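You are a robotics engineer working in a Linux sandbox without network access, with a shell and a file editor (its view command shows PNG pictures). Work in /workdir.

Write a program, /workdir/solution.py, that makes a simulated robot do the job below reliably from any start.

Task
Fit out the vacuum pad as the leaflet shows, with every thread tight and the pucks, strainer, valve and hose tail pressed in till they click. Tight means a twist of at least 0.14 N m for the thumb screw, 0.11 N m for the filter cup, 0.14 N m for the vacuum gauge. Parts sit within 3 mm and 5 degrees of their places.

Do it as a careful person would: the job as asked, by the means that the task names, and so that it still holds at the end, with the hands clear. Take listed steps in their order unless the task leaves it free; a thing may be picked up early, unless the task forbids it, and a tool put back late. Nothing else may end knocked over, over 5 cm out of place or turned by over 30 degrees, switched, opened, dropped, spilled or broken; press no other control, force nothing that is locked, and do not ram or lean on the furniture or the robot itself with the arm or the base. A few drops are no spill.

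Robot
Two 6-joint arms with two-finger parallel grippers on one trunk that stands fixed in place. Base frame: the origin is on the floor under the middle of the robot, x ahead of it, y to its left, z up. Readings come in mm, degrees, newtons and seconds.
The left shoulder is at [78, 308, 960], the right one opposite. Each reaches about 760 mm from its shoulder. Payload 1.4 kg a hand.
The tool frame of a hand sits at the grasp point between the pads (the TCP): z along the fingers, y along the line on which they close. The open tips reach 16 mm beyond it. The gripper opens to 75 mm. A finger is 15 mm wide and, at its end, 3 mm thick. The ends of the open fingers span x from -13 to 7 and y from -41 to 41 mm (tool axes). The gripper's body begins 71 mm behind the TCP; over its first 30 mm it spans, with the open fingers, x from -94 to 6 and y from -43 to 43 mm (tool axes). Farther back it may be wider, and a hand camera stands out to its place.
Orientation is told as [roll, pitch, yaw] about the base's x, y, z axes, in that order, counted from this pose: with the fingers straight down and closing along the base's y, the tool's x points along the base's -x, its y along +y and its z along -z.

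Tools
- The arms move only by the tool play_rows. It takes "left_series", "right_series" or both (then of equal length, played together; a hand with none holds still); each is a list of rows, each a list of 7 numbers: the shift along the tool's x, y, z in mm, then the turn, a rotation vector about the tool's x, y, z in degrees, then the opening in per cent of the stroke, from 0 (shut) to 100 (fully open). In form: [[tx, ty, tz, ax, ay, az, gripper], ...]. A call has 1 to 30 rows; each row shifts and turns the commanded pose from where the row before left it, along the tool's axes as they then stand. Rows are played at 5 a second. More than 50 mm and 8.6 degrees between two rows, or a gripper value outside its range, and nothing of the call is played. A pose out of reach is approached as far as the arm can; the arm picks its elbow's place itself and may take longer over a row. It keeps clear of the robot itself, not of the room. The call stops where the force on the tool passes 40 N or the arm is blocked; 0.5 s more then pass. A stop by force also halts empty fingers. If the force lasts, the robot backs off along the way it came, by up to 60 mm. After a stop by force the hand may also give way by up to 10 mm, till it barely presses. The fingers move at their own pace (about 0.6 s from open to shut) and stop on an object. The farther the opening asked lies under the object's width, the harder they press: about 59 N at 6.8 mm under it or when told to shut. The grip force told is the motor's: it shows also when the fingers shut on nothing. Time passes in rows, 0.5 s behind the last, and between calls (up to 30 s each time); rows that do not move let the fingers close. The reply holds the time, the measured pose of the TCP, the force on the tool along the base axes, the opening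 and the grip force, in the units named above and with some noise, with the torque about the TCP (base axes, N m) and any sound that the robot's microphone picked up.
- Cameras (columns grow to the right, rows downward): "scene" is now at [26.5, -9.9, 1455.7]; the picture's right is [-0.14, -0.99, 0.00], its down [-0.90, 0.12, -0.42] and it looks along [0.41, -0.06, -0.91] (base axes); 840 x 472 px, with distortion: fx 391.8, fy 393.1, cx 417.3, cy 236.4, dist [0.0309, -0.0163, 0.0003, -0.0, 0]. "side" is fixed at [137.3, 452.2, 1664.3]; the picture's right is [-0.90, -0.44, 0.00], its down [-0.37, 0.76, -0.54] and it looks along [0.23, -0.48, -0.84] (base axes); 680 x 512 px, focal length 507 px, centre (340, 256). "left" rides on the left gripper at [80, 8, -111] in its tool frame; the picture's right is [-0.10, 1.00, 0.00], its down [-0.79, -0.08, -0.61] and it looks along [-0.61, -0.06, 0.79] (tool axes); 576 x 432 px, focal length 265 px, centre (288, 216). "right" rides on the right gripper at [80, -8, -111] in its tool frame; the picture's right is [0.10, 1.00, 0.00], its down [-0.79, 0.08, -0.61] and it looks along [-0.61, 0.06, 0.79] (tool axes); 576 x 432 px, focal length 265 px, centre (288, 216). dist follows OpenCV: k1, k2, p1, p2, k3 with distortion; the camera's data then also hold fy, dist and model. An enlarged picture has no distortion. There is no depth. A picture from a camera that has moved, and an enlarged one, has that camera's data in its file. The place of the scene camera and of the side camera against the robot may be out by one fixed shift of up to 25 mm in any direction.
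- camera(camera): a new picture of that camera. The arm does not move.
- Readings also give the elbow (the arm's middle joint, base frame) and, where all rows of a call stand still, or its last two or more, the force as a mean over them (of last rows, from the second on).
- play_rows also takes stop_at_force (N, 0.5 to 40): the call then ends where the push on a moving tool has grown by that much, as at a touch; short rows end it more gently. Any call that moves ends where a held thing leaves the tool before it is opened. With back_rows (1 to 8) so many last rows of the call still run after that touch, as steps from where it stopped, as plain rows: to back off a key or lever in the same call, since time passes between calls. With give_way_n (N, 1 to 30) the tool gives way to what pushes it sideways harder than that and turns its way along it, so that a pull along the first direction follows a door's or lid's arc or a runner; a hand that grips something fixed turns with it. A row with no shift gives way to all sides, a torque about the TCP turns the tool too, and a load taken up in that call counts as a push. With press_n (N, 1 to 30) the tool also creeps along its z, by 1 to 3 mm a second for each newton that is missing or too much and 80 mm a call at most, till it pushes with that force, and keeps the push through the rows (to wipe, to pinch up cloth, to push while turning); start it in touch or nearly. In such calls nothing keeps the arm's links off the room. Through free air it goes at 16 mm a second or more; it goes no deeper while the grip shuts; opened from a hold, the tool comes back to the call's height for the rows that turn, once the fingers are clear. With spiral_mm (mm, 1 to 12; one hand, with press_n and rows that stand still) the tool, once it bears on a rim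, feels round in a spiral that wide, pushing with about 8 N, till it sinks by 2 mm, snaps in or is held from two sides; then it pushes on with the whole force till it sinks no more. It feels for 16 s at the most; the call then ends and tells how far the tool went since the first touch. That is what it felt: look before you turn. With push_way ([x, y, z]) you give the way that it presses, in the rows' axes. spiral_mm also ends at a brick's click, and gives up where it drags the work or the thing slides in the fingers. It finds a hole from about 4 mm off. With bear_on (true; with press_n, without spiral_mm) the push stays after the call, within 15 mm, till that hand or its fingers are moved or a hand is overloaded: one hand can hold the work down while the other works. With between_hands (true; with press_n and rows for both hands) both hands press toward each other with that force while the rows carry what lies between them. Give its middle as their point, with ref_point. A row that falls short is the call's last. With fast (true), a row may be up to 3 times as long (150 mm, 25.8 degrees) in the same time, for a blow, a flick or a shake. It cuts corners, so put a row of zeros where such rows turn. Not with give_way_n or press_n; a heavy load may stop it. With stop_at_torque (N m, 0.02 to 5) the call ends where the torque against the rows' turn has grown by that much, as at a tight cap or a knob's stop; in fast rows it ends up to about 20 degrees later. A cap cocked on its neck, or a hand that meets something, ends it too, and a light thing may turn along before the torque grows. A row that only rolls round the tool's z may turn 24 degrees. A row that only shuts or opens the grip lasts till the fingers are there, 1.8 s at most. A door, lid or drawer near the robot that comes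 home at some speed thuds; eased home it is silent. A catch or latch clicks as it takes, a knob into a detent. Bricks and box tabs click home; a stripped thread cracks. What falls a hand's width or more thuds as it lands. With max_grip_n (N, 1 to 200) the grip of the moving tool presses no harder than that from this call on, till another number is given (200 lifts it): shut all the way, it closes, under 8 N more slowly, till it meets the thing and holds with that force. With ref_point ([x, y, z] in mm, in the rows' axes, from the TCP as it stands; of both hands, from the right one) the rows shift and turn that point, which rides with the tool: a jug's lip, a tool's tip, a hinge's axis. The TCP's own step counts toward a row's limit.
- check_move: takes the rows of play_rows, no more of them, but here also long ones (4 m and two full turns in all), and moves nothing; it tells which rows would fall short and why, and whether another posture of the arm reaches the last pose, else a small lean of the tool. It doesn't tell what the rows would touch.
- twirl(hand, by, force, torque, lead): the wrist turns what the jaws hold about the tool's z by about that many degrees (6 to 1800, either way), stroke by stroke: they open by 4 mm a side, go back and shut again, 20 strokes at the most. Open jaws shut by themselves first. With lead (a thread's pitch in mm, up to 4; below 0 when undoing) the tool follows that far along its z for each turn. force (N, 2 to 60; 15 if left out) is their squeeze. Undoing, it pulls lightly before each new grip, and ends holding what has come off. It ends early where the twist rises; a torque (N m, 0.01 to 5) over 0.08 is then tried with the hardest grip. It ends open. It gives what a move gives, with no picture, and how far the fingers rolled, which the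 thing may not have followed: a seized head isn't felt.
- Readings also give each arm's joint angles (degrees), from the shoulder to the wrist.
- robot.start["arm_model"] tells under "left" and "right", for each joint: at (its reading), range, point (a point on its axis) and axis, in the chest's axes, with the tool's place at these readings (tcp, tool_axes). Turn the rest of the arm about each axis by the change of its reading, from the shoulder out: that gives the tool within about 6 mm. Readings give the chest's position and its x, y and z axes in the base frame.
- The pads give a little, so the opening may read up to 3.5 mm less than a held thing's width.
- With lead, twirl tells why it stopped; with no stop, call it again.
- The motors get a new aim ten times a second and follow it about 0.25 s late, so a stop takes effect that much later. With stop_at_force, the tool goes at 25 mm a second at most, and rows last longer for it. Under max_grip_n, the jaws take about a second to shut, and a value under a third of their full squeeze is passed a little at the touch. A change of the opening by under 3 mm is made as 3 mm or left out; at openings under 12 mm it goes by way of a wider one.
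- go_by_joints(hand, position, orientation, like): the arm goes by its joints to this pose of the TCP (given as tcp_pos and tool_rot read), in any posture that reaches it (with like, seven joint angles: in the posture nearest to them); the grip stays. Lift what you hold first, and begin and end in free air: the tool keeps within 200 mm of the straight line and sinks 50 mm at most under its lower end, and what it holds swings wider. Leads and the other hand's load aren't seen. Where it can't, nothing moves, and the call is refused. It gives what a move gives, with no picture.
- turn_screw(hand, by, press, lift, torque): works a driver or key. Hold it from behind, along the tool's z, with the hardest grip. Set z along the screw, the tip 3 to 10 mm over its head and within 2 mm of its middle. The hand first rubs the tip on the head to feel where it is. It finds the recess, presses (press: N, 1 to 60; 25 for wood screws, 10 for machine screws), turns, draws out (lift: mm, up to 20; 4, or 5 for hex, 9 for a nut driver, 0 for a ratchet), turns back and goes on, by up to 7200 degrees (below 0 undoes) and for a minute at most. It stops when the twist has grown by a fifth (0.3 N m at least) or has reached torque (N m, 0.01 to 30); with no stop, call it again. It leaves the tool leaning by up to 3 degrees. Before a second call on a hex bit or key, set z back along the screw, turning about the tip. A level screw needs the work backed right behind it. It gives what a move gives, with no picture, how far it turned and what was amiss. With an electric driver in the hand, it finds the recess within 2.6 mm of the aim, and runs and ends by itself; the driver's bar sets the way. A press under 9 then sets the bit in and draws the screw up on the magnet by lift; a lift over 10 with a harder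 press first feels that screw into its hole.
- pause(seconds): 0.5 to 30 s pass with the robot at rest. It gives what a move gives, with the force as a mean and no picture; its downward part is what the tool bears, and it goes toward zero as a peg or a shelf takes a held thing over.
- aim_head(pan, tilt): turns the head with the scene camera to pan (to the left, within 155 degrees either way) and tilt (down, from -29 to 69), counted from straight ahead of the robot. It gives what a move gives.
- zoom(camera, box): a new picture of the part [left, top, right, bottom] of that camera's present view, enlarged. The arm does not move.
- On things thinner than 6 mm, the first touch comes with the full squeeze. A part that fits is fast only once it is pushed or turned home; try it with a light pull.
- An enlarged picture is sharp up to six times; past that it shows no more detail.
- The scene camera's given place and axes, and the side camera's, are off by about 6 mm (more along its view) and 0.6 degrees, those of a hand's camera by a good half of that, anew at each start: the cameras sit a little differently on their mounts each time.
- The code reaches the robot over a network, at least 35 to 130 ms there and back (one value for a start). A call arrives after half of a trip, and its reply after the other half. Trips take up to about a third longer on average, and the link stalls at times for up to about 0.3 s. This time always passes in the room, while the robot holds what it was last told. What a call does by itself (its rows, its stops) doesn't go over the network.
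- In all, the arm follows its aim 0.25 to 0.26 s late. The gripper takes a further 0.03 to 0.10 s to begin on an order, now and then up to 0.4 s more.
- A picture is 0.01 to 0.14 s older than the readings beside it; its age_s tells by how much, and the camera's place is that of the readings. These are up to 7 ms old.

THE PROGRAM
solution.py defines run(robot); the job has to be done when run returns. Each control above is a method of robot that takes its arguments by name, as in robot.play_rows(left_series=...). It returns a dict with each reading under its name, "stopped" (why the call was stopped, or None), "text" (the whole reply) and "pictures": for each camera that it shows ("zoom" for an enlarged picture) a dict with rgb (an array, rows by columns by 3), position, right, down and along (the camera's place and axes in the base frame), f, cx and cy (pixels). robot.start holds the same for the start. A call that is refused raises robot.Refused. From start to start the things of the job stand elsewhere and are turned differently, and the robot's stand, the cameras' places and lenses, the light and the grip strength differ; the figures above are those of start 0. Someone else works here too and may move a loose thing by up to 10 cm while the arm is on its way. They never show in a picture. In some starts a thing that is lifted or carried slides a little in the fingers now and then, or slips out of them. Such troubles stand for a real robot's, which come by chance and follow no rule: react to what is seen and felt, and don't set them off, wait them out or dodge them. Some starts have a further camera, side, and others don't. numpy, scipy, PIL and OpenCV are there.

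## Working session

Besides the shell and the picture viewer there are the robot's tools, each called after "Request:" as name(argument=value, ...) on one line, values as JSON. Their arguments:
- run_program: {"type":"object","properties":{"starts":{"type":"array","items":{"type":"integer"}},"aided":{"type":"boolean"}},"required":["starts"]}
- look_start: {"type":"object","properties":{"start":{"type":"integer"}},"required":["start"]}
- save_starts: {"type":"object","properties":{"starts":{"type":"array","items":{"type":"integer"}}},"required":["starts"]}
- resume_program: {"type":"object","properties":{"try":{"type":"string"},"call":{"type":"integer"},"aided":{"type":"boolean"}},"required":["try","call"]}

Start 0 reads:
time: 0.0
left_tcp_pos: [285.4, 425.4, 963.5]
left_tool_rot: [0.6, 0.4, 0.1]
left_ft_force: [0.4, -0.1, -1.2]
left_ft_torque: [0.0, -0.01, -0.01]
left_grip_width: 74.9
left_grasp_force: 0.1
left_joint angles: [-24.6, 5.6, 0.0, 102.5, 72.0, 90.7, -24.5]
left_elbow: [102.1, 318.9, 1223.1]
right_tcp_pos: [234.0, -492.9, 987.5]
right_tool_rot: [-0.4, -0.2, -0.3]
right_ft_force: [-0.2, 0.0, 0.3]
right_ft_torque: [-0.03, 0.01, 0.03]
right_grip_width: 74.9
right_grasp_force: 0.2
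right_joint angles: [-41.3, 3.8, 0.0, 98.9, 76.9, 90.2, -41.1]
right_elbow: [88.0, -325.1, 1222.9]
chest position: [0.1, -0.0, 960.0]
chest axes: [[1.0, -0.0004, 0.0], [0.0004, 1.0, 0.0], [0.0, 0.0, 1.0]]
head pan, tilt: [-7.8, 65.3]
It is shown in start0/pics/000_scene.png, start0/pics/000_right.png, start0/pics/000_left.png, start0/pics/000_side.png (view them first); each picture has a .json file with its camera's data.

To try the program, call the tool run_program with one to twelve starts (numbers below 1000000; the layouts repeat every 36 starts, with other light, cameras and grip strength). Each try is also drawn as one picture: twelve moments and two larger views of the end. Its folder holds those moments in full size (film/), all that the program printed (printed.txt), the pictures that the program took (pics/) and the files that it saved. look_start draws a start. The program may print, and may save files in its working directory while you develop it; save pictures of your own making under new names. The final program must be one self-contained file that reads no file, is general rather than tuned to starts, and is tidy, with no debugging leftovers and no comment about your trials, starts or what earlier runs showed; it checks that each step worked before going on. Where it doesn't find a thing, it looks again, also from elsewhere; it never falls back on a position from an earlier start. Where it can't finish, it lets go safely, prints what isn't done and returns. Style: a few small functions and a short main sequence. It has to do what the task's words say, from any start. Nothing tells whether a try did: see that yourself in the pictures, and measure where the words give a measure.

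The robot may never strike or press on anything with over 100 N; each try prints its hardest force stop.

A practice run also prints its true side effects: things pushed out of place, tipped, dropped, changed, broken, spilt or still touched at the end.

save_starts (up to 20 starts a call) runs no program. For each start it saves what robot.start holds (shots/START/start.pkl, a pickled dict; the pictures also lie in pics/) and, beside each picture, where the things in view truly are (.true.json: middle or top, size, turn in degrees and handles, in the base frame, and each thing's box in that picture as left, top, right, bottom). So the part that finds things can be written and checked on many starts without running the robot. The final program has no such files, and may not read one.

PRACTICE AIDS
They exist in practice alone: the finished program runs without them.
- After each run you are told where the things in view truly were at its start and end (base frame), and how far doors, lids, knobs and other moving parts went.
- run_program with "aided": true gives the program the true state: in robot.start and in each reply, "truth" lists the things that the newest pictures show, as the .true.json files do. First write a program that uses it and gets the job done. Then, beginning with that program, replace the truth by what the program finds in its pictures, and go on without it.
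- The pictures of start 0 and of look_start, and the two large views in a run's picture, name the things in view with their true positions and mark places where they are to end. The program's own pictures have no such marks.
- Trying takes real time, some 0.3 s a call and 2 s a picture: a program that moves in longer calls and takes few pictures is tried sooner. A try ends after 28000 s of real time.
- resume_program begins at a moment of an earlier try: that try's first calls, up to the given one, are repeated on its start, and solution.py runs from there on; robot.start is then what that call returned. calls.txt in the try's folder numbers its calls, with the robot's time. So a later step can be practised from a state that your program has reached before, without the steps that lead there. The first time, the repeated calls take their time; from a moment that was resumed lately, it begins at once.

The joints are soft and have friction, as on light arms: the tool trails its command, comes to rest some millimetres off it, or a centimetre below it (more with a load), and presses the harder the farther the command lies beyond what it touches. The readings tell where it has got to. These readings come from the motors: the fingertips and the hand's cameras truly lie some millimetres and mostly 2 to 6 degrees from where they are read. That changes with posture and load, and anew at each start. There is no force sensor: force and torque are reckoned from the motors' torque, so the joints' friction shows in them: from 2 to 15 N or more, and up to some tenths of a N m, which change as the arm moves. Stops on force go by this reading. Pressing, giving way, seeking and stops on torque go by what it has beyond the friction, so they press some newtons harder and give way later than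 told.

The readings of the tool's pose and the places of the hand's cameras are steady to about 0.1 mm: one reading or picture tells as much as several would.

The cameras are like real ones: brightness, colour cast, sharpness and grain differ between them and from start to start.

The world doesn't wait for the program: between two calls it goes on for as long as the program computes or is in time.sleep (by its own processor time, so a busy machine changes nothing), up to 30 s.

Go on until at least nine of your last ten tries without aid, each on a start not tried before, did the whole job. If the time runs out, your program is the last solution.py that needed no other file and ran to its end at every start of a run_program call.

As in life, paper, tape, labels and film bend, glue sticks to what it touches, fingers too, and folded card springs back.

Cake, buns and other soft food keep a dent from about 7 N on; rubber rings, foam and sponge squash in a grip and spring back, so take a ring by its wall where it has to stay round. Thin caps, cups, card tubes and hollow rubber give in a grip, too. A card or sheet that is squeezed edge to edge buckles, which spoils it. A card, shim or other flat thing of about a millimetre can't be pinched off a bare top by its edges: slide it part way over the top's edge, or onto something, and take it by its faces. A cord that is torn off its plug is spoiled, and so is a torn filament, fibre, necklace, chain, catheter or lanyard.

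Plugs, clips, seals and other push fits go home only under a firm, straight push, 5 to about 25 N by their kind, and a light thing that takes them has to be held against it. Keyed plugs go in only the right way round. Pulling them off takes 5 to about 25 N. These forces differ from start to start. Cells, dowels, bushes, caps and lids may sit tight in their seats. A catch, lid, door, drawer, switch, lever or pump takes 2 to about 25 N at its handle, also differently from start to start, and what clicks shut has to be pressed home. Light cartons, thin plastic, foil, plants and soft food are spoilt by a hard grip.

```bash
cd /workdir; ls -laR . | head -50; cat start0/pics/*.json; nproc; free -g; python3 -c "import sys,cv2,scipy,numpy; print(sys.version, cv2.__version__, scipy.__version__, numpy.__version__)"
```

```text
.:
total 16
drwxr-xr-x  4 agent agent 4096 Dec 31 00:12 .
drwxr-xr-x 22 root  root  4096 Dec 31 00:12 ..
drwxr-xr-x  2 agent agent 4096 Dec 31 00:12 pics
drwxr-xr-x  3 agent agent 4096 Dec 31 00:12 start0

./pics:
total 8
drwxr-xr-x 2 agent agent 4096 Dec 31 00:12 .
drwxr-xr-x 4 agent agent 4096 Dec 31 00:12 ..

./start0:
total 12
drwxr-xr-x 3 agent agent 4096 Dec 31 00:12 .
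drwxr-xr-x 4 agent agent 4096 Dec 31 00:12 ..
drwxr-xr-x 2 agent agent 4096 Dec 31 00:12 pics

./start0/pics:
total 1832
drwxr-xr-x 2 agent agent   4096 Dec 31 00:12 .
drwxr-xr-x 3 agent agent   4096 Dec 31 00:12 ..
-rw-r--r-- 1 agent agent    196 Jan  1  1970 000_left.json
-rw-r--r-- 1 agent agent 340944 Jan  1  1970 000_left.png
-rw-r--r-- 1 agent agent    196 Jan  1  1970 000_right.json
-rw-r--r-- 1 agent agent 366334 Jan  1  1970 000_right.png
-rw-r--r-- 1 agent agent    269 Jan  1  1970 000_scene.json
-rw-r--r-- 1 agent agent 554376 Jan  1  1970 000_scene.png
-rw-r--r-- 1 agent agent    196 Jan  1  1970 000_side.json
-rw-r--r-- 1 agent agent 579130 Jan  1  1970 000_side.png
{"position": [203.9, 432.5, 1075.0], "right": [0.0956, 0.9954, 0.0101], "down": [0.7917, -0.0822, 0.6053], "along": [0.6033, -0.0498, -0.796], "f": 264.9, "cx": 288.0, "cy": 216.0, "age_s": 0.039}{"position": [153.7, -499.7, 1098.2], "right": [-0.0936, 0.9956, -0.0068], "down": [0.7862, 0.0781, 0.6131], "along": [0.6108, 0.0521, -0.79], "f": 264.9, "cx": 288.0, "cy": 216.0, "age_s": 0.033}{"position": [26.5, -9.9, 1455.7], "right": [-0.1353, -0.9908, 0.0], "down": [-0.9001, 0.1229, -0.418], "along": [0.4142, -0.0566, -0.9084], "f": 391.8, "cx": 417.3, "cy": 236.4, "fy": 393.1, "dist": [0.0309, -0.0163, 0.0003, -0.0, 0], "model": "radial", "age_s": 0.02}{"position": [137.3, 452.2, 1664.3], "right": [-0.9002, -0.4354, 0.0], "down": [-0.3673, 0.7594, -0.537], "along": [0.2338, -0.4834, -0.8436], "f": 507.2, "cx": 340.0, "cy": 256.0, "age_s": 0.026}2
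               total        used        free      shared  buff/cache   available
Mem:               3           0           3           0           0           3
Swap:              0           0           0
3.13.15 (main, Aug  5 2026, 12:25:43) [GCC 15.3.0] 4.12.0 1.16.1 2.3.5
```

View /workdir/start0/pics/000_scene.png

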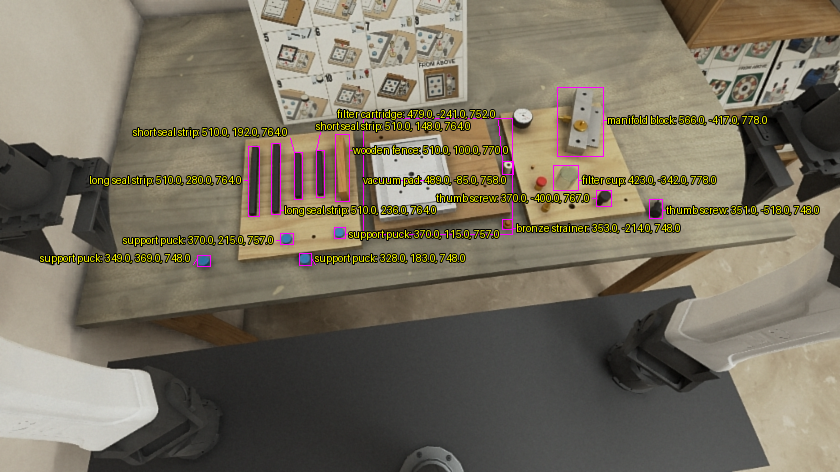

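View /workdir/start0/pics/000_side.png

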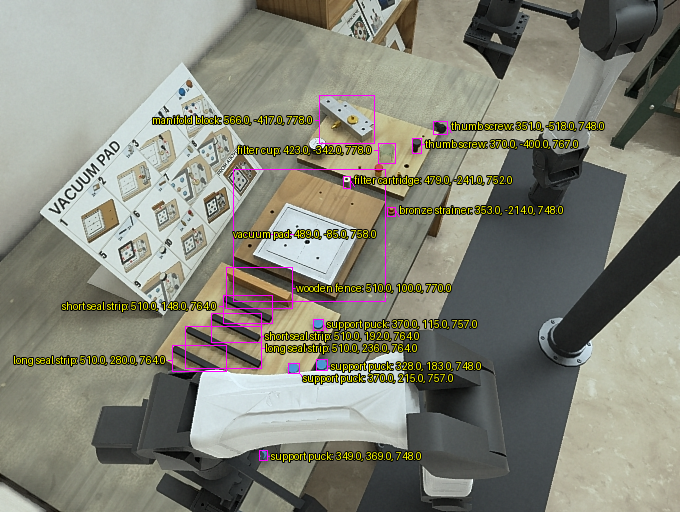

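View /workdir/start0/pics/000_left.png

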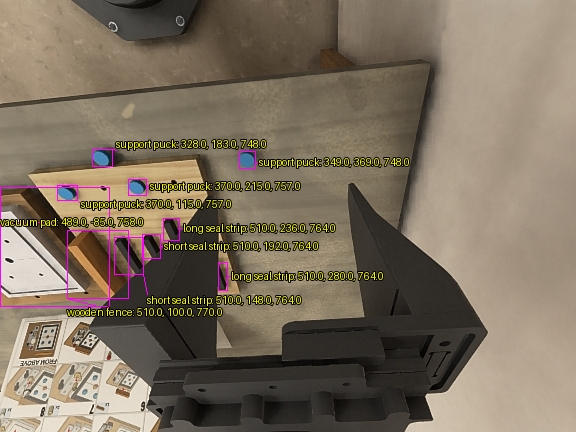

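View /workdir/start0/pics/000_right.png

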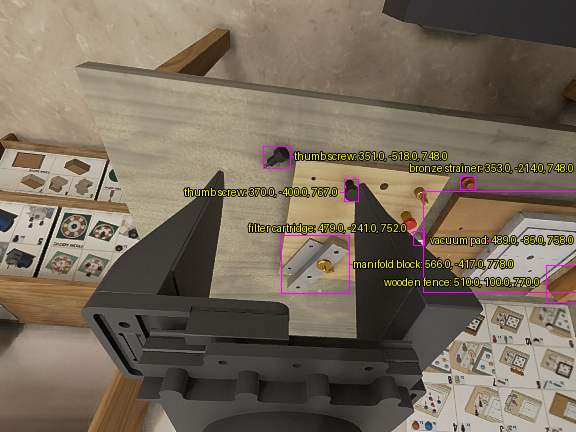

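```bash
cd /workdir; cat > solution.py <<'E'
import numpy as np, json
from PIL import Image
def run(robot):
    print(robot.start.keys())
    for k,v in robot.start.items():
        if k!='pictures': print(k, v)
    r=robot.aim_head(pan=0,tilt=45)
    print(r['text'])
    r=robot.camera(camera='scene')
    r=robot.zoom(camera='scene',box=[270,30,590,330])
    print(r['text'])
    print({k:(v if k!='rgb' else v.shape) for k,v in r['pictures']['zoom'].items()})
E
```

```text
(no output)
```

Request:
run_program(starts=[0], aided=true)

```text
start 0: the program ran to its end; ended at 2 s after 3 calls; force stops 0; side effects: none; picture: runs/001_start0/film.png
truly, at the start (base frame, mm): vacuum pad middle [489.0, -85.0, 758.0], turned -89.0 degrees; long seal strip middle [510.0, 280.0, 764.0], turned -90.0 degrees; long seal strip middle [510.0, 236.0, 764.0], turned -90.0 degrees; short seal strip middle [510.0, 192.0, 764.0], turned -90.0 degrees; short seal strip middle [510.0, 148.0, 764.0], turned -90.0 degrees; wooden fence middle [510.0, 100.0, 770.0], turned 0.0 degrees; manifold block middle [566.0, -417.0, 778.0], turned -113.0 degrees; filter cartridge middle [479.0, -241.0, 752.0], turned -74.0 degrees; thumb screw middle [370.0, -400.0, 767.0], turned -90.0 degrees; thumb screw middle [351.0, -518.0, 748.0], turned -82.0 degrees; bronze strainer middle [353.0, -214.0, 748.0], turned -6.0 degrees; support puck middle [349.0, 369.0, 748.0], turned 54.0 degrees; support puck middle [370.0, 215.0, 757.0], turned -90.0 degrees; support puck middle [328.0, 183.0, 748.0], turned 171.0 degrees; support puck middle [370.0, 115.0, 757.0], turned -90.0 degrees; filter cup middle [423.0, -342.0, 778.0], turned 87.0 degrees
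truly, at the end (base frame, mm): vacuum pad middle [489.0, -85.0, 758.0], turned -89.0 degrees; long seal strip middle [510.0, 280.0, 764.0], turned -90.0 degrees; long seal strip middle [510.0, 236.0, 764.0], turned -90.0 degrees; short seal strip middle [510.0, 192.0, 764.0], turned -90.0 degrees; short seal strip middle [510.0, 148.0, 764.0], turned -90.0 degrees; wooden fence middle [510.0, 100.0, 770.0], turned 0.0 degrees; manifold block middle [566.0, -417.0, 778.0], turned -113.0 degrees; filter cartridge middle [479.0, -241.0, 752.0], turned -74.0 degrees; thumb screw middle [370.0, -400.0, 767.0], turned -90.0 degrees; thumb screw middle [351.0, -518.0, 748.0], turned -82.0 degrees; bronze strainer middle [353.0, -214.0, 748.0], turned -6.0 degrees; support puck middle [349.0, 369.0, 748.0], turned 54.0 degrees; support puck middle [370.0, 215.0, 757.0], turned -90.0 degrees; support puck middle [328.0, 183.0, 748.0], turned 171.0 degrees; support puck middle [370.0, 115.0, 757.0], turned -90.0 degrees; filter cup middle [423.0, -342.0, 778.0], turned 87.0 degrees
6.0, 36.0, 40.0], 'yaw': 87.0, 'tilt': 0, 'foot_top_z': [758.0, 798.0]}]
arm_model {'left': {'at': [-24.63, 5.62, 0.01, 102.45, 72.02, 90.68, -24.55], 'range': [[-148.0, 173.0], [-88.0, 118.0], [0.0, 0.0], [2.0, 175.0], [-88.0, 88.0], [2.0, 178.0], [-118.0, 118.0]], 'point': [[60.0, 300.0, -40.9], [78.2, 308.3, 0.0], [78.2, 308.3, 0.0], [101.7, 319.1, 262.7], [330.3, 423.9, 243.8], [366.1, 440.3, 169.7], [330.0, 424.2, 134.5]], 'axis': [[0.0, 0.0, -1.0], [-0.4167, 0.909, 0.0], [0.0, 0.0, 0.0], [-0.4167, 0.909, 0.0], [-0.4167, 0.909, 0.0], [0.909, 0.4167, -0.0017], [0.0065, -0.0101, 0.9999]], 'slides': [False, False, False, False, False, False, False], 'tcp': [285.2, 425.5, 3.7], 'tool_axes': [[-1.0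, -0.0015, 0.0065], [-0.0014, 0.9999, 0.0101], [-0.0065, 0.0101, -0.9999]]}, 'right': {'at': [-41.34, 3.76, 0.0, 98.94, 76.88, 90.19, -41.07], 'range': [[-148.0, 173.0], [-88.0, 118.0], [0.0, 0.0], [2.0, 175.0], [-88.0, 88.0], [2.0, 178.0], [-118.0, 118.0]], 'point': [[60.0, -300.0, -40.9], [75.0, -313.2, 0.0], [75.0, -313.2, 0.0], [88.0, -324.6, 263.4], [277.4, -491.2, 268.1], [307.4, -517.7, 194.4], [277.9, -491.9, 158.8]], 'axis': [[0.0, 0.0, 1.0], [0.6605, 0.7508, 0.0], [0.0, 0.0, 0.0], [0.6605, 0.7508, 0.0], [0.6605, 0.7508, 0.0], [-0.7508, 0.6605, -0.0073], [0.0032, -0.0073, -1.0]], 'slides': [False, False, False, False, False, False, False], 'tcp': [234.3, -492.6, 27.6], 'tool_axes': [[-1.0, 0.0046, -0.0033], [0.0047, 1.0, -0.0073], [0.0032, -0.0073, -1.0]]}}
time: 1.3
left_tcp_pos: [285.3, 425.4, 963.5]
left_tool_rot: [0.6, 0.4, 0.1]
left_ft_force: [-0.5, -0.6, 0.1]
left_ft_torque: [0.0, 0.01, 0.0]
left_grip_width: 74.9
left_grasp_force: 0.0
left_joint angles: [-24.6, 5.6, 0.0, 102.5, 72.0, 90.7, -24.5]
left_elbow: [102.1, 318.9, 1223.1]
right_tcp_pos: [234.2, -492.8, 987.5]
right_tool_rot: [-0.4, -0.2, -0.3]
right_ft_force: [0.1, -0.1, 0.7]
right_ft_torque: [-0.01, -0.03, 0.01]
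right_grip_width: 74.9
right_grasp_force: 0.0
right_joint angles: [-41.4, 3.8, 0.0, 98.9, 76.9, 90.2, -41.1]
right_elbow: [88.0, -325.1, 1222.9]
chest position: [0.1, -0.0, 960.0]
chest axes: [[1.0, 0.0, 0.0], [0.0, 1.0, 0.0], [0.0, 0.0, 1.0]]
head pan, tilt: [-0.1, 45.1]
1.60 times; it has an f, cx and cy of its own
{'position': array([ 5.690e+01, -1.000e-01,  1.487e+03]), 'right': array([-0.0013, -1.    ,  0.    ]), 'down': array([-0.7087,  0.0009, -0.7055]), 'along': array([ 0.7055, -0.0009, -0.7087]), 'f': 625.0, 'cx': 399.9, 'cy': 325.9, 'age_s': 0.039, 'rgb': (475, 840, 3)}
```

Request:
save_starts(starts=[0,1,2,3,4,5,6,7,8,9,10,11])

```text
shots/0: start.pkl, pics/000_scene.true.json, pics/000_right.true.json, pics/000_left.true.json, pics/000_side.true.json
shots/1: start.pkl, pics/000_scene.true.json, pics/000_right.true.json, pics/000_left.true.json, pics/000_side.true.json
shots/2: start.pkl, pics/000_scene.true.json, pics/000_right.true.json, pics/000_left.true.json, pics/000_side.true.json
shots/3: start.pkl, pics/000_scene.true.json, pics/000_right.true.json, pics/000_left.true.json, pics/000_side.true.json
shots/4: start.pkl, pics/000_scene.true.json, pics/000_right.true.json, pics/000_left.true.json, pics/000_side.true.json
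shots/5: start.pkl, pics/000_scene.true.json, pics/000_right.true.json, pics/000_left.true.json, pics/000_side.true.json
shots/6: start.pkl, pics/000_scene.true.json, pics/000_right.true.json, pics/000_left.true.json, pics/000_side.true.json
shots/7: start.pkl, pics/000_scene.true.json, pics/000_right.true.json, pics/000_left.true.json, pics/000_side.true.json
shots/8: start.pkl, pics/000_scene.true.json, pics/000_right.true.json, pics/000_left.true.json, pics/000_side.true.json
shots/9: start.pkl, pics/000_scene.true.json, pics/000_right.true.json, pics/000_left.true.json, pics/000_side.true.json
shots/10: start.pkl, pics/000_scene.true.json, pics/000_right.true.json, pics/000_left.true.json, pics/000_side.true.json
shots/11: start.pkl, pics/000_scene.true.json, pics/000_right.true.json, pics/000_left.true.json, pics/000_side.true.json
```

```bash
cd /workdir; ls -R runs | head -40; cat runs/001_start0/printed.txt | head -c 9000; cat runs/001_start0/calls.txt; cat shots/0/pics/000_scene.true.json
```

```text
runs:
001_start0

runs/001_start0:
calls.txt
film
film.png
pics
printed.txt
solution.py

runs/001_start0/film:
00_0s.png
01_0s.png
02_0s.png
03_1s.png
04_1s.png
05_1s.png
06_1s.png
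07_1s.png
08_1s.png
09_2s.png
10_2s.png
11_2s.png

runs/001_start0/pics:
000_left.json
000_left.png
000_right.json
000_right.png
000_scene.json
000_scene.png
000_side.json
000_side.png
002_scene.json
002_scene.png
003_zoom.json
003_zoom.png
dict_keys(['stopped', 'text', 'time', 'left_tcp_pos', 'left_tool_rot', 'left_ft_force', 'left_ft_torque', 'left_grip_width', 'left_grasp_force', 'left_joint angles', 'left_elbow', 'right_tcp_pos', 'right_tool_rot', 'right_ft_force', 'right_ft_torque', 'right_grip_width', 'right_grasp_force', 'right_joint angles', 'right_elbow', 'chest position', 'chest axes', 'head pan, tilt', 'truth', 'pictures', 'arm_model'])
stopped None
text time: 0.0
left_tcp_pos: [285.4, 425.4, 963.5]
left_tool_rot: [0.6, 0.4, 0.1]
left_ft_force: [0.4, -0.1, -1.2]
left_ft_torque: [0.0, -0.01, -0.01]
left_grip_width: 74.9
left_grasp_force: 0.1
left_joint angles: [-24.6, 5.6, 0.0, 102.5, 72.0, 90.7, -24.5]
left_elbow: [102.1, 318.9, 1223.1]
right_tcp_pos: [234.0, -492.9, 987.5]
right_tool_rot: [-0.4, -0.2, -0.3]
right_ft_force: [-0.2, 0.0, 0.3]
right_ft_torque: [-0.03, 0.01, 0.03]
right_grip_width: 74.9
right_grasp_force: 0.2
right_joint angles: [-41.3, 3.8, 0.0, 98.9, 76.9, 90.2, -41.1]
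right_elbow: [88.0, -325.1, 1222.9]
chest position: [0.1, -0.0, 960.0]
chest axes: [[1.0, -0.0004, 0.0], [0.0004, 1.0, 0.0], [0.0, 0.0, 1.0]]
head pan, tilt: [-7.8, 65.3]
time 0.0
left_tcp_pos [285.4, 425.4, 963.5]
left_tool_rot [0.6, 0.4, 0.1]
left_ft_force [0.4, -0.1, -1.2]
left_ft_torque [0.0, -0.01, -0.01]
left_grip_width 74.9
left_grasp_force 0.1
left_joint angles [-24.6, 5.6, 0.0, 102.5, 72.0, 90.7, -24.5]
left_elbow [102.1, 318.9, 1223.1]
right_tcp_pos [234.0, -492.9, 987.5]
right_tool_rot [-0.4, -0.2, -0.3]
right_ft_force [-0.2, 0.0, 0.3]
right_ft_torque [-0.03, 0.01, 0.03]
right_grip_width 74.9
right_grasp_force 0.2
right_joint angles [-41.3, 3.8, 0.0, 98.9, 76.9, 90.2, -41.1]
right_elbow [88.0, -325.1, 1222.9]
chest position [0.1, -0.0, 960.0]
chest axes [[1.0, -0.0004, 0.0], [0.0004, 1.0, 0.0], [0.0, 0.0, 1.0]]
head pan, tilt [-7.8, 65.3]
truth [{'name': 'vacuum pad', 'centre': [489.0, -85.0, 758.0], 'size': [270.0, 240.0, 37.0], 'yaw': -89.0, 'tilt': 0, 'foot_top_z': [740.0, 777.0]}, {'name': 'long seal strip', 'centre': [510.0, 280.0, 764.0], 'size': [12.0, 162.0, 13.0], 'yaw': -90.0, 'tilt': 0, 'foot_top_z': [758.0, 771.0]}, {'name': 'long seal strip', 'centre': [510.0, 236.0, 764.0], 'size': [12.0, 162.0, 13.0], 'yaw': -90.0, 'tilt': 0, 'foot_top_z': [758.0, 771.0]}, {'name': 'short seal strip', 'centre': [510.0, 192.0, 764.0], 'size': [12.0, 106.0, 13.0], 'yaw': -90.0, 'tilt': 0, 'foot_top_z': [758.0, 771.0]}, {'name': 'short seal strip', 'centre': [510.0, 148.0, 764.0], 'size': [12.0, 106.0, 13.0], 'yaw': -90.0, 'tilt': 0, 'foot_top_z': [758.0, 771.0]}, {'name': 'wooden fence', 'centre': [510.0, 100.0, 770.0], 'size': [140.0, 16.0, 48.0], 'yaw': 0.0, 'tilt': 0, 'foot_top_z': [746.0, 794.0]}, {'name': 'manifold block', 'centre': [566.0, -417.0, 778.0], 'size':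 [94.0, 164.0, 41.0], 'yaw': -113.0, 'tilt': 0, 'foot_top_z': [758.0, 799.0]}, {'name': 'filter cartridge', 'centre': [479.0, -241.0, 752.0], 'size': [18.0, 18.0, 24.0], 'yaw': -74.0, 'tilt': 0, 'foot_top_z': [740.0, 764.0]}, {'name': 'thumb screw', 'centre': [370.0, -400.0, 767.0], 'size': [22.0, 22.0, 46.0], 'yaw': -90.0, 'tilt': 0, 'foot_top_z': [744.0, 790.0]}, {'name': 'thumb screw', 'centre': [351.0, -518.0, 748.0], 'size': [22.0, 22.0, 46.0], 'yaw': -82.0, 'tilt': 78, 'foot_top_z': [730.0, 766.0]}, {'name': 'bronze strainer', 'centre': [353.0, -214.0, 748.0], 'size': [19.0, 19.0, 16.0], 'yaw': -6.0, 'tilt': 180, 'foot_top_z': [740.0, 756.0]}, {'name': 'support puck', 'centre': [349.0, 369.0, 748.0], 'size': [20.0, 20.0, 17.0], 'yaw': 54.0, 'tilt': 0, 'foot_top_z': [740.0, 757.0]}, {'name': 'support puck', 'centre': [370.0, 215.0, 757.0], 'size': [20.0, 20.0, 17.0], 'yaw': -90.0, 'tilt': 0, 'foot_top_z': [749.0, 766.0]}, {'name': 'support puck', 'centre': [328.0, 183.0, 748.0], 'size': [20.0, 20.0, 17.0], 'yaw': 171.0, 'tilt': 0, 'foot_top_z': [740.0, 757.0]}, {'name': 'support puck', 'centre': [370.0, 115.0, 757.0], 'size': [20.0, 20.0, 17.0], 'yaw': -90.0, 'tilt': 0, 'foot_top_z': [749.0, 766.0]}, {'name': 'filter cup', 'centre': [423.0, -342.0, 778.0], 'size': [36.0, 36.0, 40.0], 'yaw': 87.0, 'tilt': 0, 'foot_top_z': [758.0, 798.0]}]
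arm_model {'left': {'at': [-24.63, 5.62, 0.01, 102.45, 72.02, 90.68, -24.55], 'range': [[-148.0, 173.0], [-88.0, 118.0], [0.0, 0.0], [2.0, 175.0], [-88.0, 88.0], [2.0, 178.0], [-118.0, 118.0]], 'point': [[60.0, 300.0, -40.9], [78.2, 308.3, 0.0], [78.2, 308.3, 0.0], [101.7, 319.1, 262.7], [330.3, 423.9, 243.8], [366.1, 440.3, 169.7], [330.0, 424.2, 134.5]], 'axis': [[0.0, 0.0, -1.0], [-0.4167, 0.909, 0.0], [0.0, 0.0, 0.0], [-0.4167, 0.909, 0.0], [-0.4167, 0.909, 0.0], [0.909, 0.4167, -0.0017], [0.0065, -0.0101, 0.9999]], 'slides': [False, False, False, False, False, False, False], 'tcp': [285.2, 425.5, 3.7], 'tool_axes': [[-1.0, -0.0015, 0.0065], [-0.0014, 0.9999, 0.0101], [-0.0065, 0.0101, -0.9999]]}, 'right': {'at': [-41.34, 3.76, 0.0, 98.94, 76.88, 90.19, -41.07], 'range': [[-148.0, 173.0], [-88.0, 118.0], [0.0, 0.0], [2.0, 175.0], [-88.0, 88.0], [2.0, 178.0], [-118.0, 118.0]], 'point': [[60.0, -300.0, -40.9], [75.0, -313.2, 0.0], [75.0, -313.2, 0.0], [88.0, -324.6, 263.4], [277.4, -491.2, 268.1], [307.4, -517.7, 194.4], [277.9, -491.9, 158.8]], 'axis': [[0.0, 0.0, 1.0], [0.6605, 0.7508, 0.0], [0.0, 0.0, 0.0], [0.6605, 0.7508, 0.0], [0.6605, 0.7508, 0.0], [-0.7508, 0.6605, -0.0073], [0.0032, -0.0073, -1.0]], 'slides': [False, False, False, False, False, False, False], 'tcp': [234.3, -492.6, 27.6], 'tool_axes': [[-1.0, 0.0046, -0.0033], [0.0047, 1.0, -0.0073], [0.0032, -0.0073, -1.0]]}}
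time: 1.3
left_tcp_pos: [285.3, 425.4, 963.5]
left_tool_rot: [0.6, 0.4, 0.1]
left_ft_force: [-0.5, -0.6, 0.1]
left_ft_torque: [0.0, 0.01, 0.0]
left_grip_width: 74.9
left_grasp_force: 0.0
left_joint angles: [-24.6, 5.6, 0.0, 102.5, 72.0, 90.7, -24.5]
left_elbow: [102.1, 318.9, 1223.1]
right_tcp_pos: [234.2, -492.8, 987.5]
right_tool_rot: [-0.4, -0.2, -0.3]
right_ft_force: [0.1, -0.1, 0.7]
right_ft_torque: [-0.01, -0.03, 0.01]
right_grip_width: 74.9
right_grasp_force: 0.0
right_joint angles: [-41.4, 3.8, 0.0, 98.9, 76.9, 90.2, -41.1]
right_elbow: [88.0, -325.1, 1222.9]
chest position: [0.1, -0.0, 960.0]
chest axes: [[1.0, 0.0, 0.0], [0.0, 1.0, 0.0], [0.0, 0.0, 1.0]]
head pan, tilt: [-0.1, 45.1]
1.60 times; it has an f, cx and cy of its own
{'position': array([ 5.690e+01, -1.000e-01,  1.487e+03]), 'right': array([-0.0013, -1.    ,  0.    ]), 'down': array([-0.7087,  0.0009, -0.7055]), 'along': array([ 0.7055, -0.0009, -0.7087]), 'f': 625.0, 'cx': 399.9, 'cy': 325.9, 'age_s': 0.039, 'rgb': (475, 840, 3)}
1 1.3 s aim_head
2 1.4 s camera
3 1.7 s zoom
{"time_s": 0.0, "things": [{"name": "vacuum pad", "centre": [489.0, -85.0, 758.0], "size": [270.0, 240.0, 37.0], "yaw": -89.0, "tilt": 0, "foot_top_z": [740.0, 777.0], "box": [363, 118, 512, 234]}, {"name": "long seal strip", "centre": [510.0, 280.0, 764.0], "size": [12.0, 162.0, 13.0], "yaw": -90.0, "tilt": 0, "foot_top_z": [758.0, 771.0], "box": [248, 146, 259, 216]}, {"name": "long seal strip", "centre": [510.0, 236.0, 764.0], "size": [12.0, 162.0, 13.0], "yaw": -90.0, "tilt": 0, "foot_top_z": [758.0, 771.0], "box": [271, 143, 280, 214]}, {"name": "short seal strip", "centre": [510.0, 192.0, 764.0], "size": [12.0, 106.0, 13.0], "yaw": -90.0, "tilt": 0, "foot_top_z": [758.0, 771.0], "box": [294, 152, 302, 199]}, {"name": "short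 seal strip", "centre": [510.0, 148.0, 764.0], "size": [12.0, 106.0, 13.0], "yaw": -90.0, "tilt": 0, "foot_top_z": [758.0, 771.0], "box": [316, 150, 324, 197]}, {"name": "wooden fence", "centre": [510.0, 100.0, 770.0], "size": [140.0, 16.0, 48.0], "yaw": 0.0, "tilt": 0, "foot_top_z": [746.0, 794.0], "box": [335, 134, 349, 201]}, {"name": "manifold block", "centre": [566.0, -417.0, 778.0], "size": [94.0, 164.0, 41.0], "yaw": -113.0, "tilt": 0, "foot_top_z": [758.0, 799.0], "box": [557, 87, 603, 156]}, {"name": "filter cartridge", "centre": [479.0, -241.0, 752.0], "size": [18.0, 18.0, 24.0], "yaw": -74.0, "tilt": 0, "foot_top_z": [740.0, 764.0], "box": [502, 161, 513, 174]}, {"name": "thumb screw", "centre": [370.0, -400.0, 767.0], "size": [22.0, 22.0, 46.0], "yaw": -90.0, "tilt": 0, "foot_top_z": [744.0, 790.0], "box": [596, 190, 611, 206]}, {"name": "thumb screw", "centre": [351.0, -518.0, 748.0], "size": [22.0, 22.0, 46.0], "yaw": -82.0, "tilt": 78, "foot_top_z": [730.0, 766.0], "box": [649, 199, 662, 218]}, {"name": "bronze strainer", "centre": [353.0, -214.0, 748.0], "size": [19.0, 19.0, 16.0], "yaw": -6.0, "tilt": 180, "foot_top_z": [740.0, 756.0], "box": [502, 219, 512, 229]}, {"name": "support puck", "centre": [349.0, 369.0, 748.0], "size": [20.0, 20.0, 17.0], "yaw": 54.0, "tilt": 0, "foot_top_z": [740.0, 757.0], "box": [197, 255, 210, 266]}, {"name": "support puck", "centre": [370.0, 215.0, 757.0], "size": [20.0, 20.0, 17.0], "yaw": -90.0, "tilt": 0, "foot_top_z": [749.0, 766.0], "box": [280, 233, 293, 244]}, {"name": "support puck", "centre": [328.0, 183.0, 748.0], "size": [20.0, 20.0, 17.0], "yaw": 171.0, "tilt": 0, "foot_top_z": [740.0, 757.0], "box": [299, 253, 311, 265]}, {"name": "support puck", "centre": [370.0, 115.0, 757.0], "size": [20.0, 20.0, 17.0], "yaw":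 -90.0, "tilt": 0, "foot_top_z": [749.0, 766.0], "box": [334, 227, 345, 238]}, {"name": "filter cup", "centre": [423.0, -342.0, 778.0], "size": [36.0, 36.0, 40.0], "yaw": 87.0, "tilt": 0, "foot_top_z": [758.0, 798.0], "box": [553, 165, 578, 190]}]}
```

View /workdir/runs/001_start0/pics/002_scene.png

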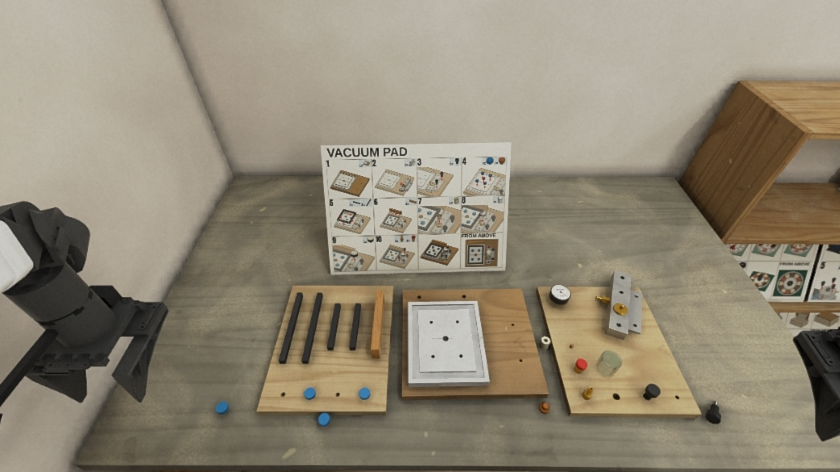

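View /workdir/runs/001_start0/pics/003_zoom.png

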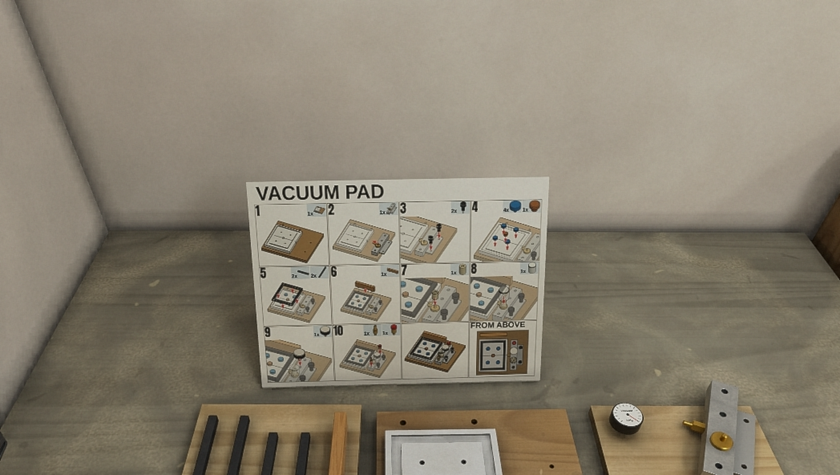

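View /workdir/runs/001_start0/film.png

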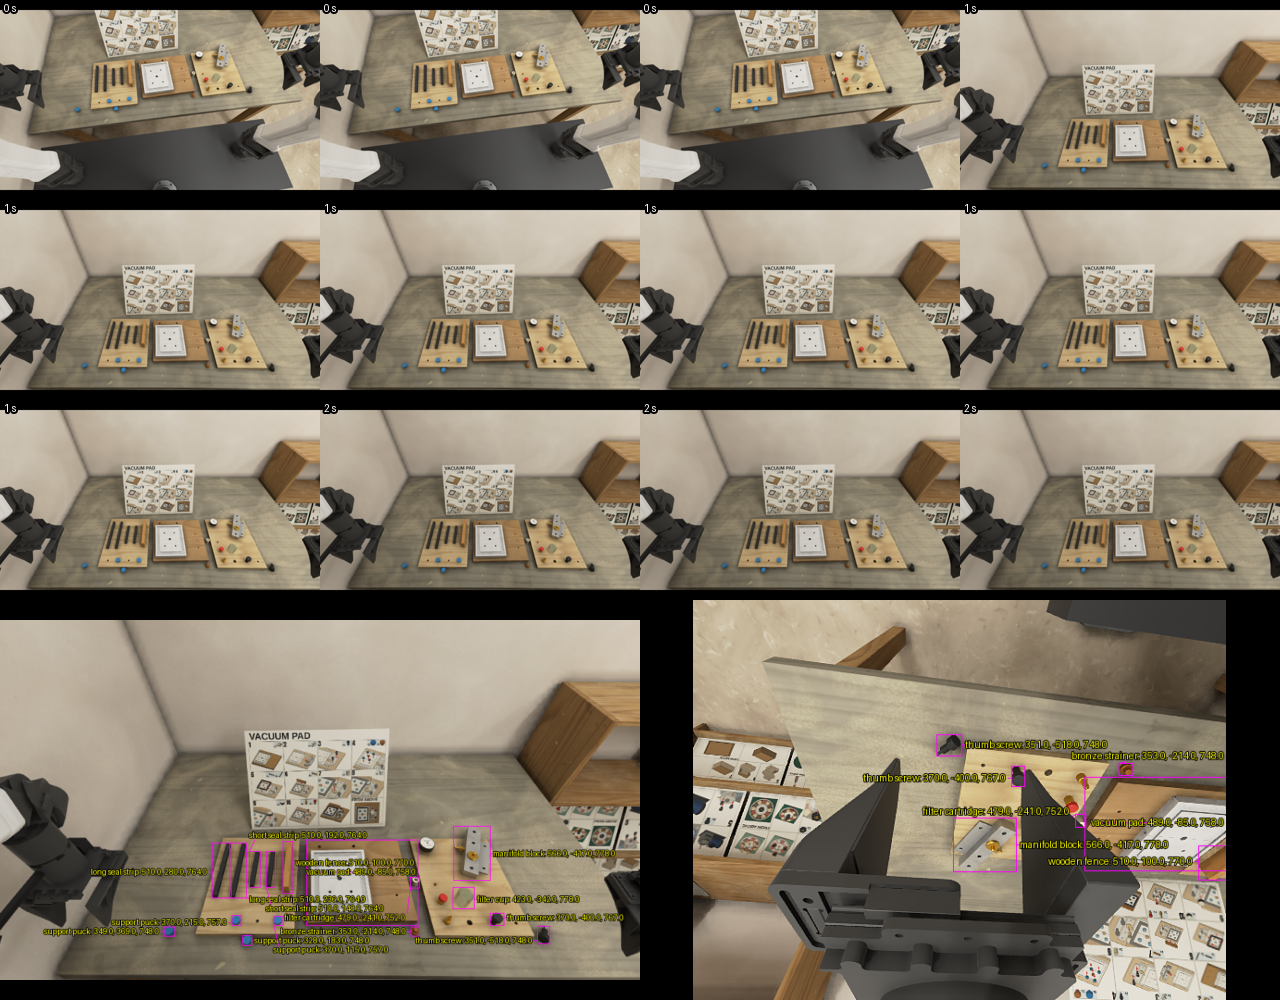

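```bash
cd /workdir; cat > solution.py <<'E'
import numpy as np, json
def run(robot):
    r=robot.aim_head(pan=0,tilt=45)
    def z(cx,cy,w=140):
        h=w*472/840
        r=robot.zoom(camera='scene',box=[int(cx-w/2),int(cy-h/2),int(cx+w/2),int(cy+h/2)])
        print(r['text'], r['pictures']['zoom']['f'])
    for cy in (178,216,254):
        for cx in (371,463):
            z(cx,cy,100)
    z(320,330);z(320,395);z(450,320);z(450,370);z(520,340);z(600,305);z(600,375);z(680,395)
E
```

```text
(no output)
```

Request:
run_program(starts=[0], aided=true)

```text
start 0: the program ran to its end; ended at 3 s after 15 calls; force stops 0; side effects: none; picture: runs/003_start0/film.png
truly, at the start (base frame, mm): vacuum pad middle [489.0, -85.0, 758.0], turned -89.0 degrees; long seal strip middle [510.0, 280.0, 764.0], turned -90.0 degrees; long seal strip middle [510.0, 236.0, 764.0], turned -90.0 degrees; short seal strip middle [510.0, 192.0, 764.0], turned -90.0 degrees; short seal strip middle [510.0, 148.0, 764.0], turned -90.0 degrees; wooden fence middle [510.0, 100.0, 770.0], turned 0.0 degrees; manifold block middle [566.0, -417.0, 778.0], turned -113.0 degrees; filter cartridge middle [479.0, -241.0, 752.0], turned -74.0 degrees; thumb screw middle [370.0, -400.0, 767.0], turned -90.0 degrees; thumb screw middle [351.0, -518.0, 748.0], turned -82.0 degrees; bronze strainer middle [353.0, -214.0, 748.0], turned -6.0 degrees; support puck middle [349.0, 369.0, 748.0], turned 54.0 degrees; support puck middle [370.0, 215.0, 757.0], turned -90.0 degrees; support puck middle [328.0, 183.0, 748.0], turned 171.0 degrees; support puck middle [370.0, 115.0, 757.0], turned -90.0 degrees; filter cup middle [423.0, -342.0, 778.0], turned 87.0 degrees
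truly, at the end (base frame, mm): vacuum pad middle [489.0, -85.0, 758.0], turned -89.0 degrees; long seal strip middle [510.0, 280.0, 764.0], turned -90.0 degrees; long seal strip middle [510.0, 236.0, 764.0], turned -90.0 degrees; short seal strip middle [510.0, 192.0, 764.0], turned -90.0 degrees; short seal strip middle [510.0, 148.0, 764.0], turned -90.0 degrees; wooden fence middle [510.0, 100.0, 770.0], turned 0.0 degrees; manifold block middle [566.0, -417.0, 778.0], turned -113.0 degrees; filter cartridge middle [479.0, -241.0, 752.0], turned -74.0 degrees; thumb screw middle [370.0, -400.0, 767.0], turned -90.0 degrees; thumb screw middle [351.0, -518.0, 748.0], turned -82.0 degrees; bronze strainer middle [353.0, -214.0, 748.0], turned -6.0 degrees; support puck middle [349.0, 369.0, 748.0], turned 54.0 degrees; support puck middle [370.0, 215.0, 757.0], turned -90.0 degrees; support puck middle [328.0, 183.0, 748.0], turned 171.0 degrees; support puck middle [370.0, 115.0, 757.0], turned -90.0 degrees; filter cup middle [423.0, -342.0, 778.0], turned 87.0 degrees
8.36 times; it has an f, cx and cy of its own 3276.1
8.36 times; it has an f, cx and cy of its own 3276.1
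8.36 times; it has an f, cx and cy of its own 3276.1
8.36 times; it has an f, cx and cy of its own 3276.1
8.35 times; it has an f, cx and cy of its own 3271.4
8.35 times; it has an f, cx and cy of its own 3271.4
6.04 times; it has an f, cx and cy of its own 2364.7
6.05 times; it has an f, cx and cy of its own 2368.8
6.01 times; it has an f, cx and cy of its own 2356.5
6.02 times; it has an f, cx and cy of its own 2357.9
6.04 times; it has an f, cx and cy of its own 2366.0
6.04 times; it has an f, cx and cy of its own 2365.9
6.04 times; it has an f, cx and cy of its own 2368.3
6.07 times; it has an f, cx and cy of its own 2378.0
```

```bash
cd /workdir; ls runs/003_start0/pics; python3 -c "
from PIL import Image
d='runs/003_start0/pics/'
for k,(a,b) in enumerate([(2,3),(4,5),(6,7)]):
    im=Image.new('RGB',(1680,480))
    im.paste(Image.open(d+'%03d_zoom.png'%a),(0,0)); im.paste(Image.open(d+'%03d_zoom.png'%b),(840,0)); im.save('pics/leaf%d.png'%k)
"
```

```text
000_left.json
000_left.png
000_right.json
000_right.png
000_scene.json
000_scene.png
000_side.json
000_side.png
002_zoom.json
002_zoom.png
003_zoom.json
003_zoom.png
004_zoom.json
004_zoom.png
005_zoom.json
005_zoom.png
006_zoom.json
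006_zoom.png
007_zoom.json
007_zoom.png
008_zoom.json
008_zoom.png
009_zoom.json
009_zoom.png
010_zoom.json
010_zoom.png
011_zoom.json
011_zoom.png
012_zoom.json
012_zoom.png
013_zoom.json
013_zoom.png
014_zoom.json
014_zoom.png
015_zoom.json
015_zoom.png
```

View /workdir/pics/leaf0.png

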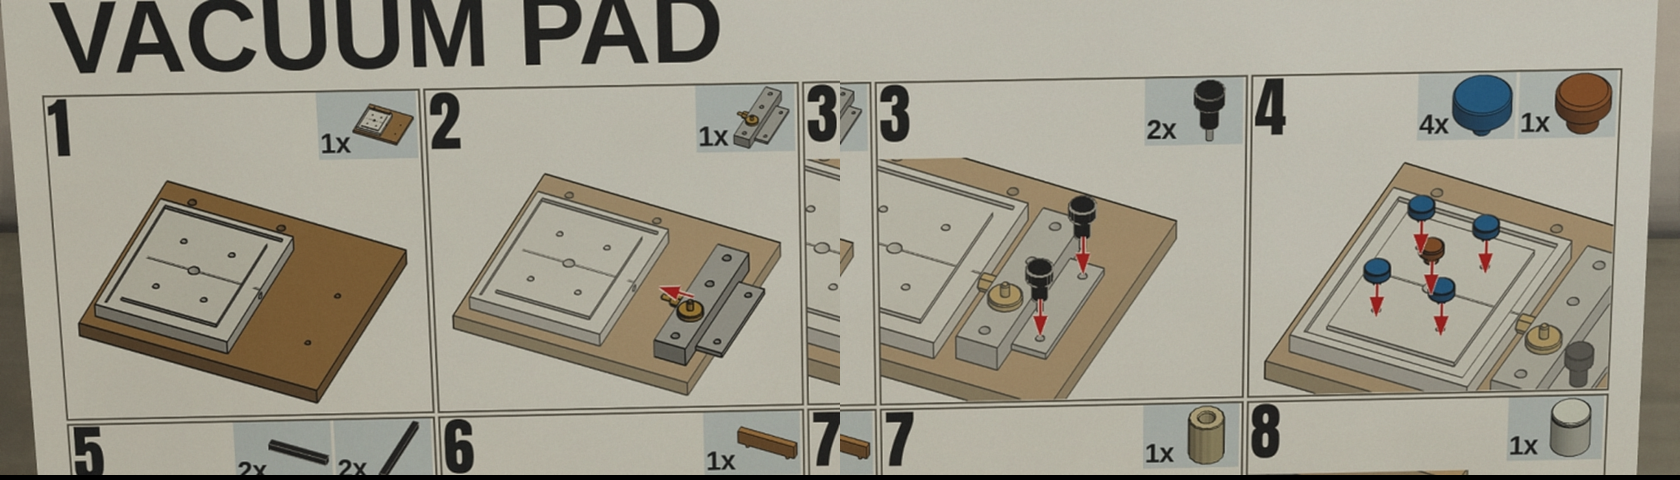

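View /workdir/pics/leaf1.png

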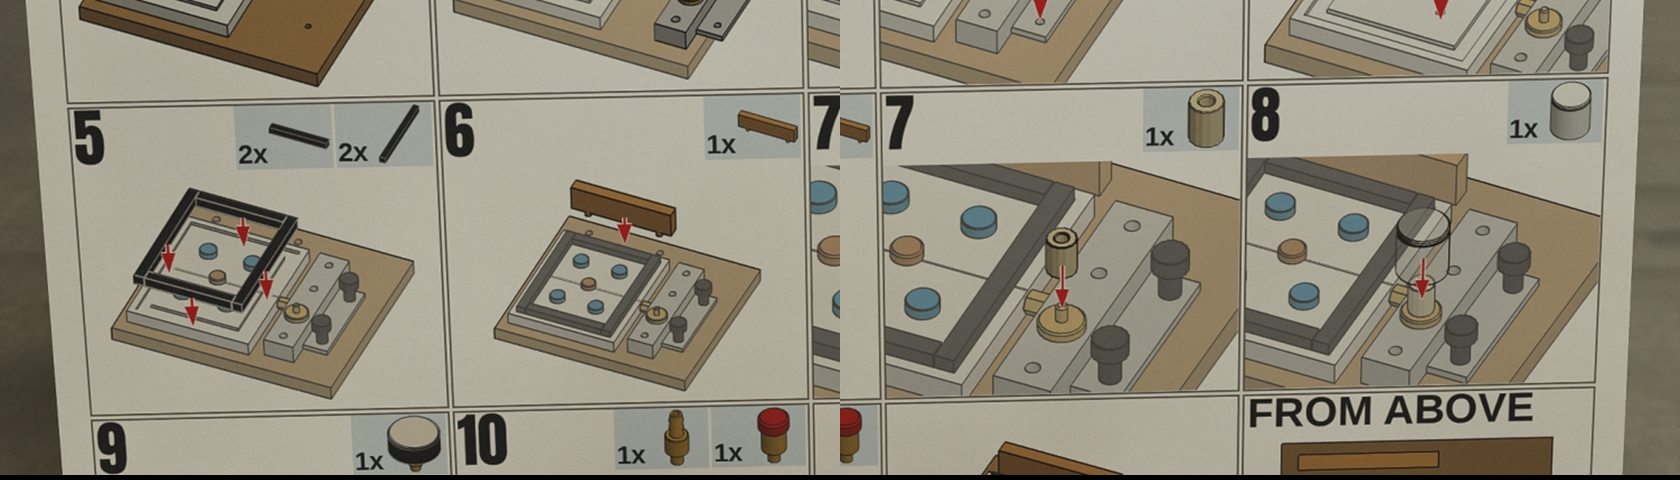

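View /workdir/pics/leaf2.png

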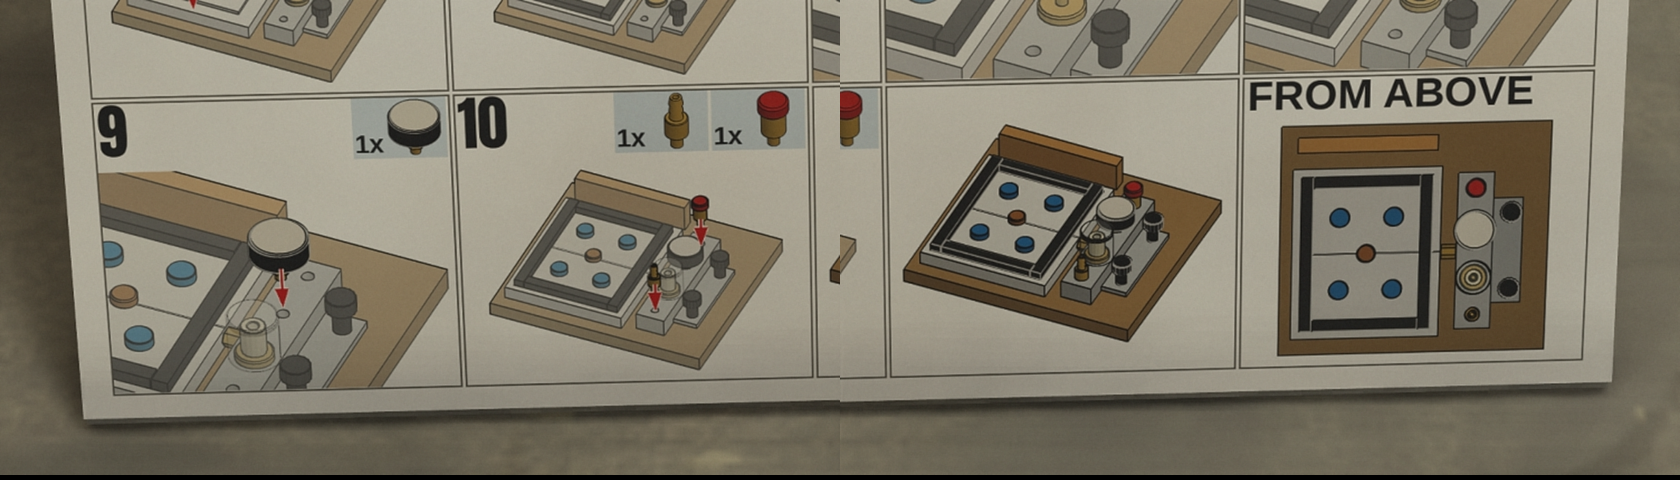

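```bash
cd /workdir; python3 -c "
from PIL import Image
d='runs/003_start0/pics/'
for k,(a) in enumerate([8,12]):
    im=Image.new('RGB',(1680,950))
    for j in range(4):
        im.paste(Image.open(d+'%03d_zoom.png'%(a+j)),(840*(j%2),475*(j//2)))
    im.save('pics/parts%d.png'%k)
"
```

```text
(no output)
```

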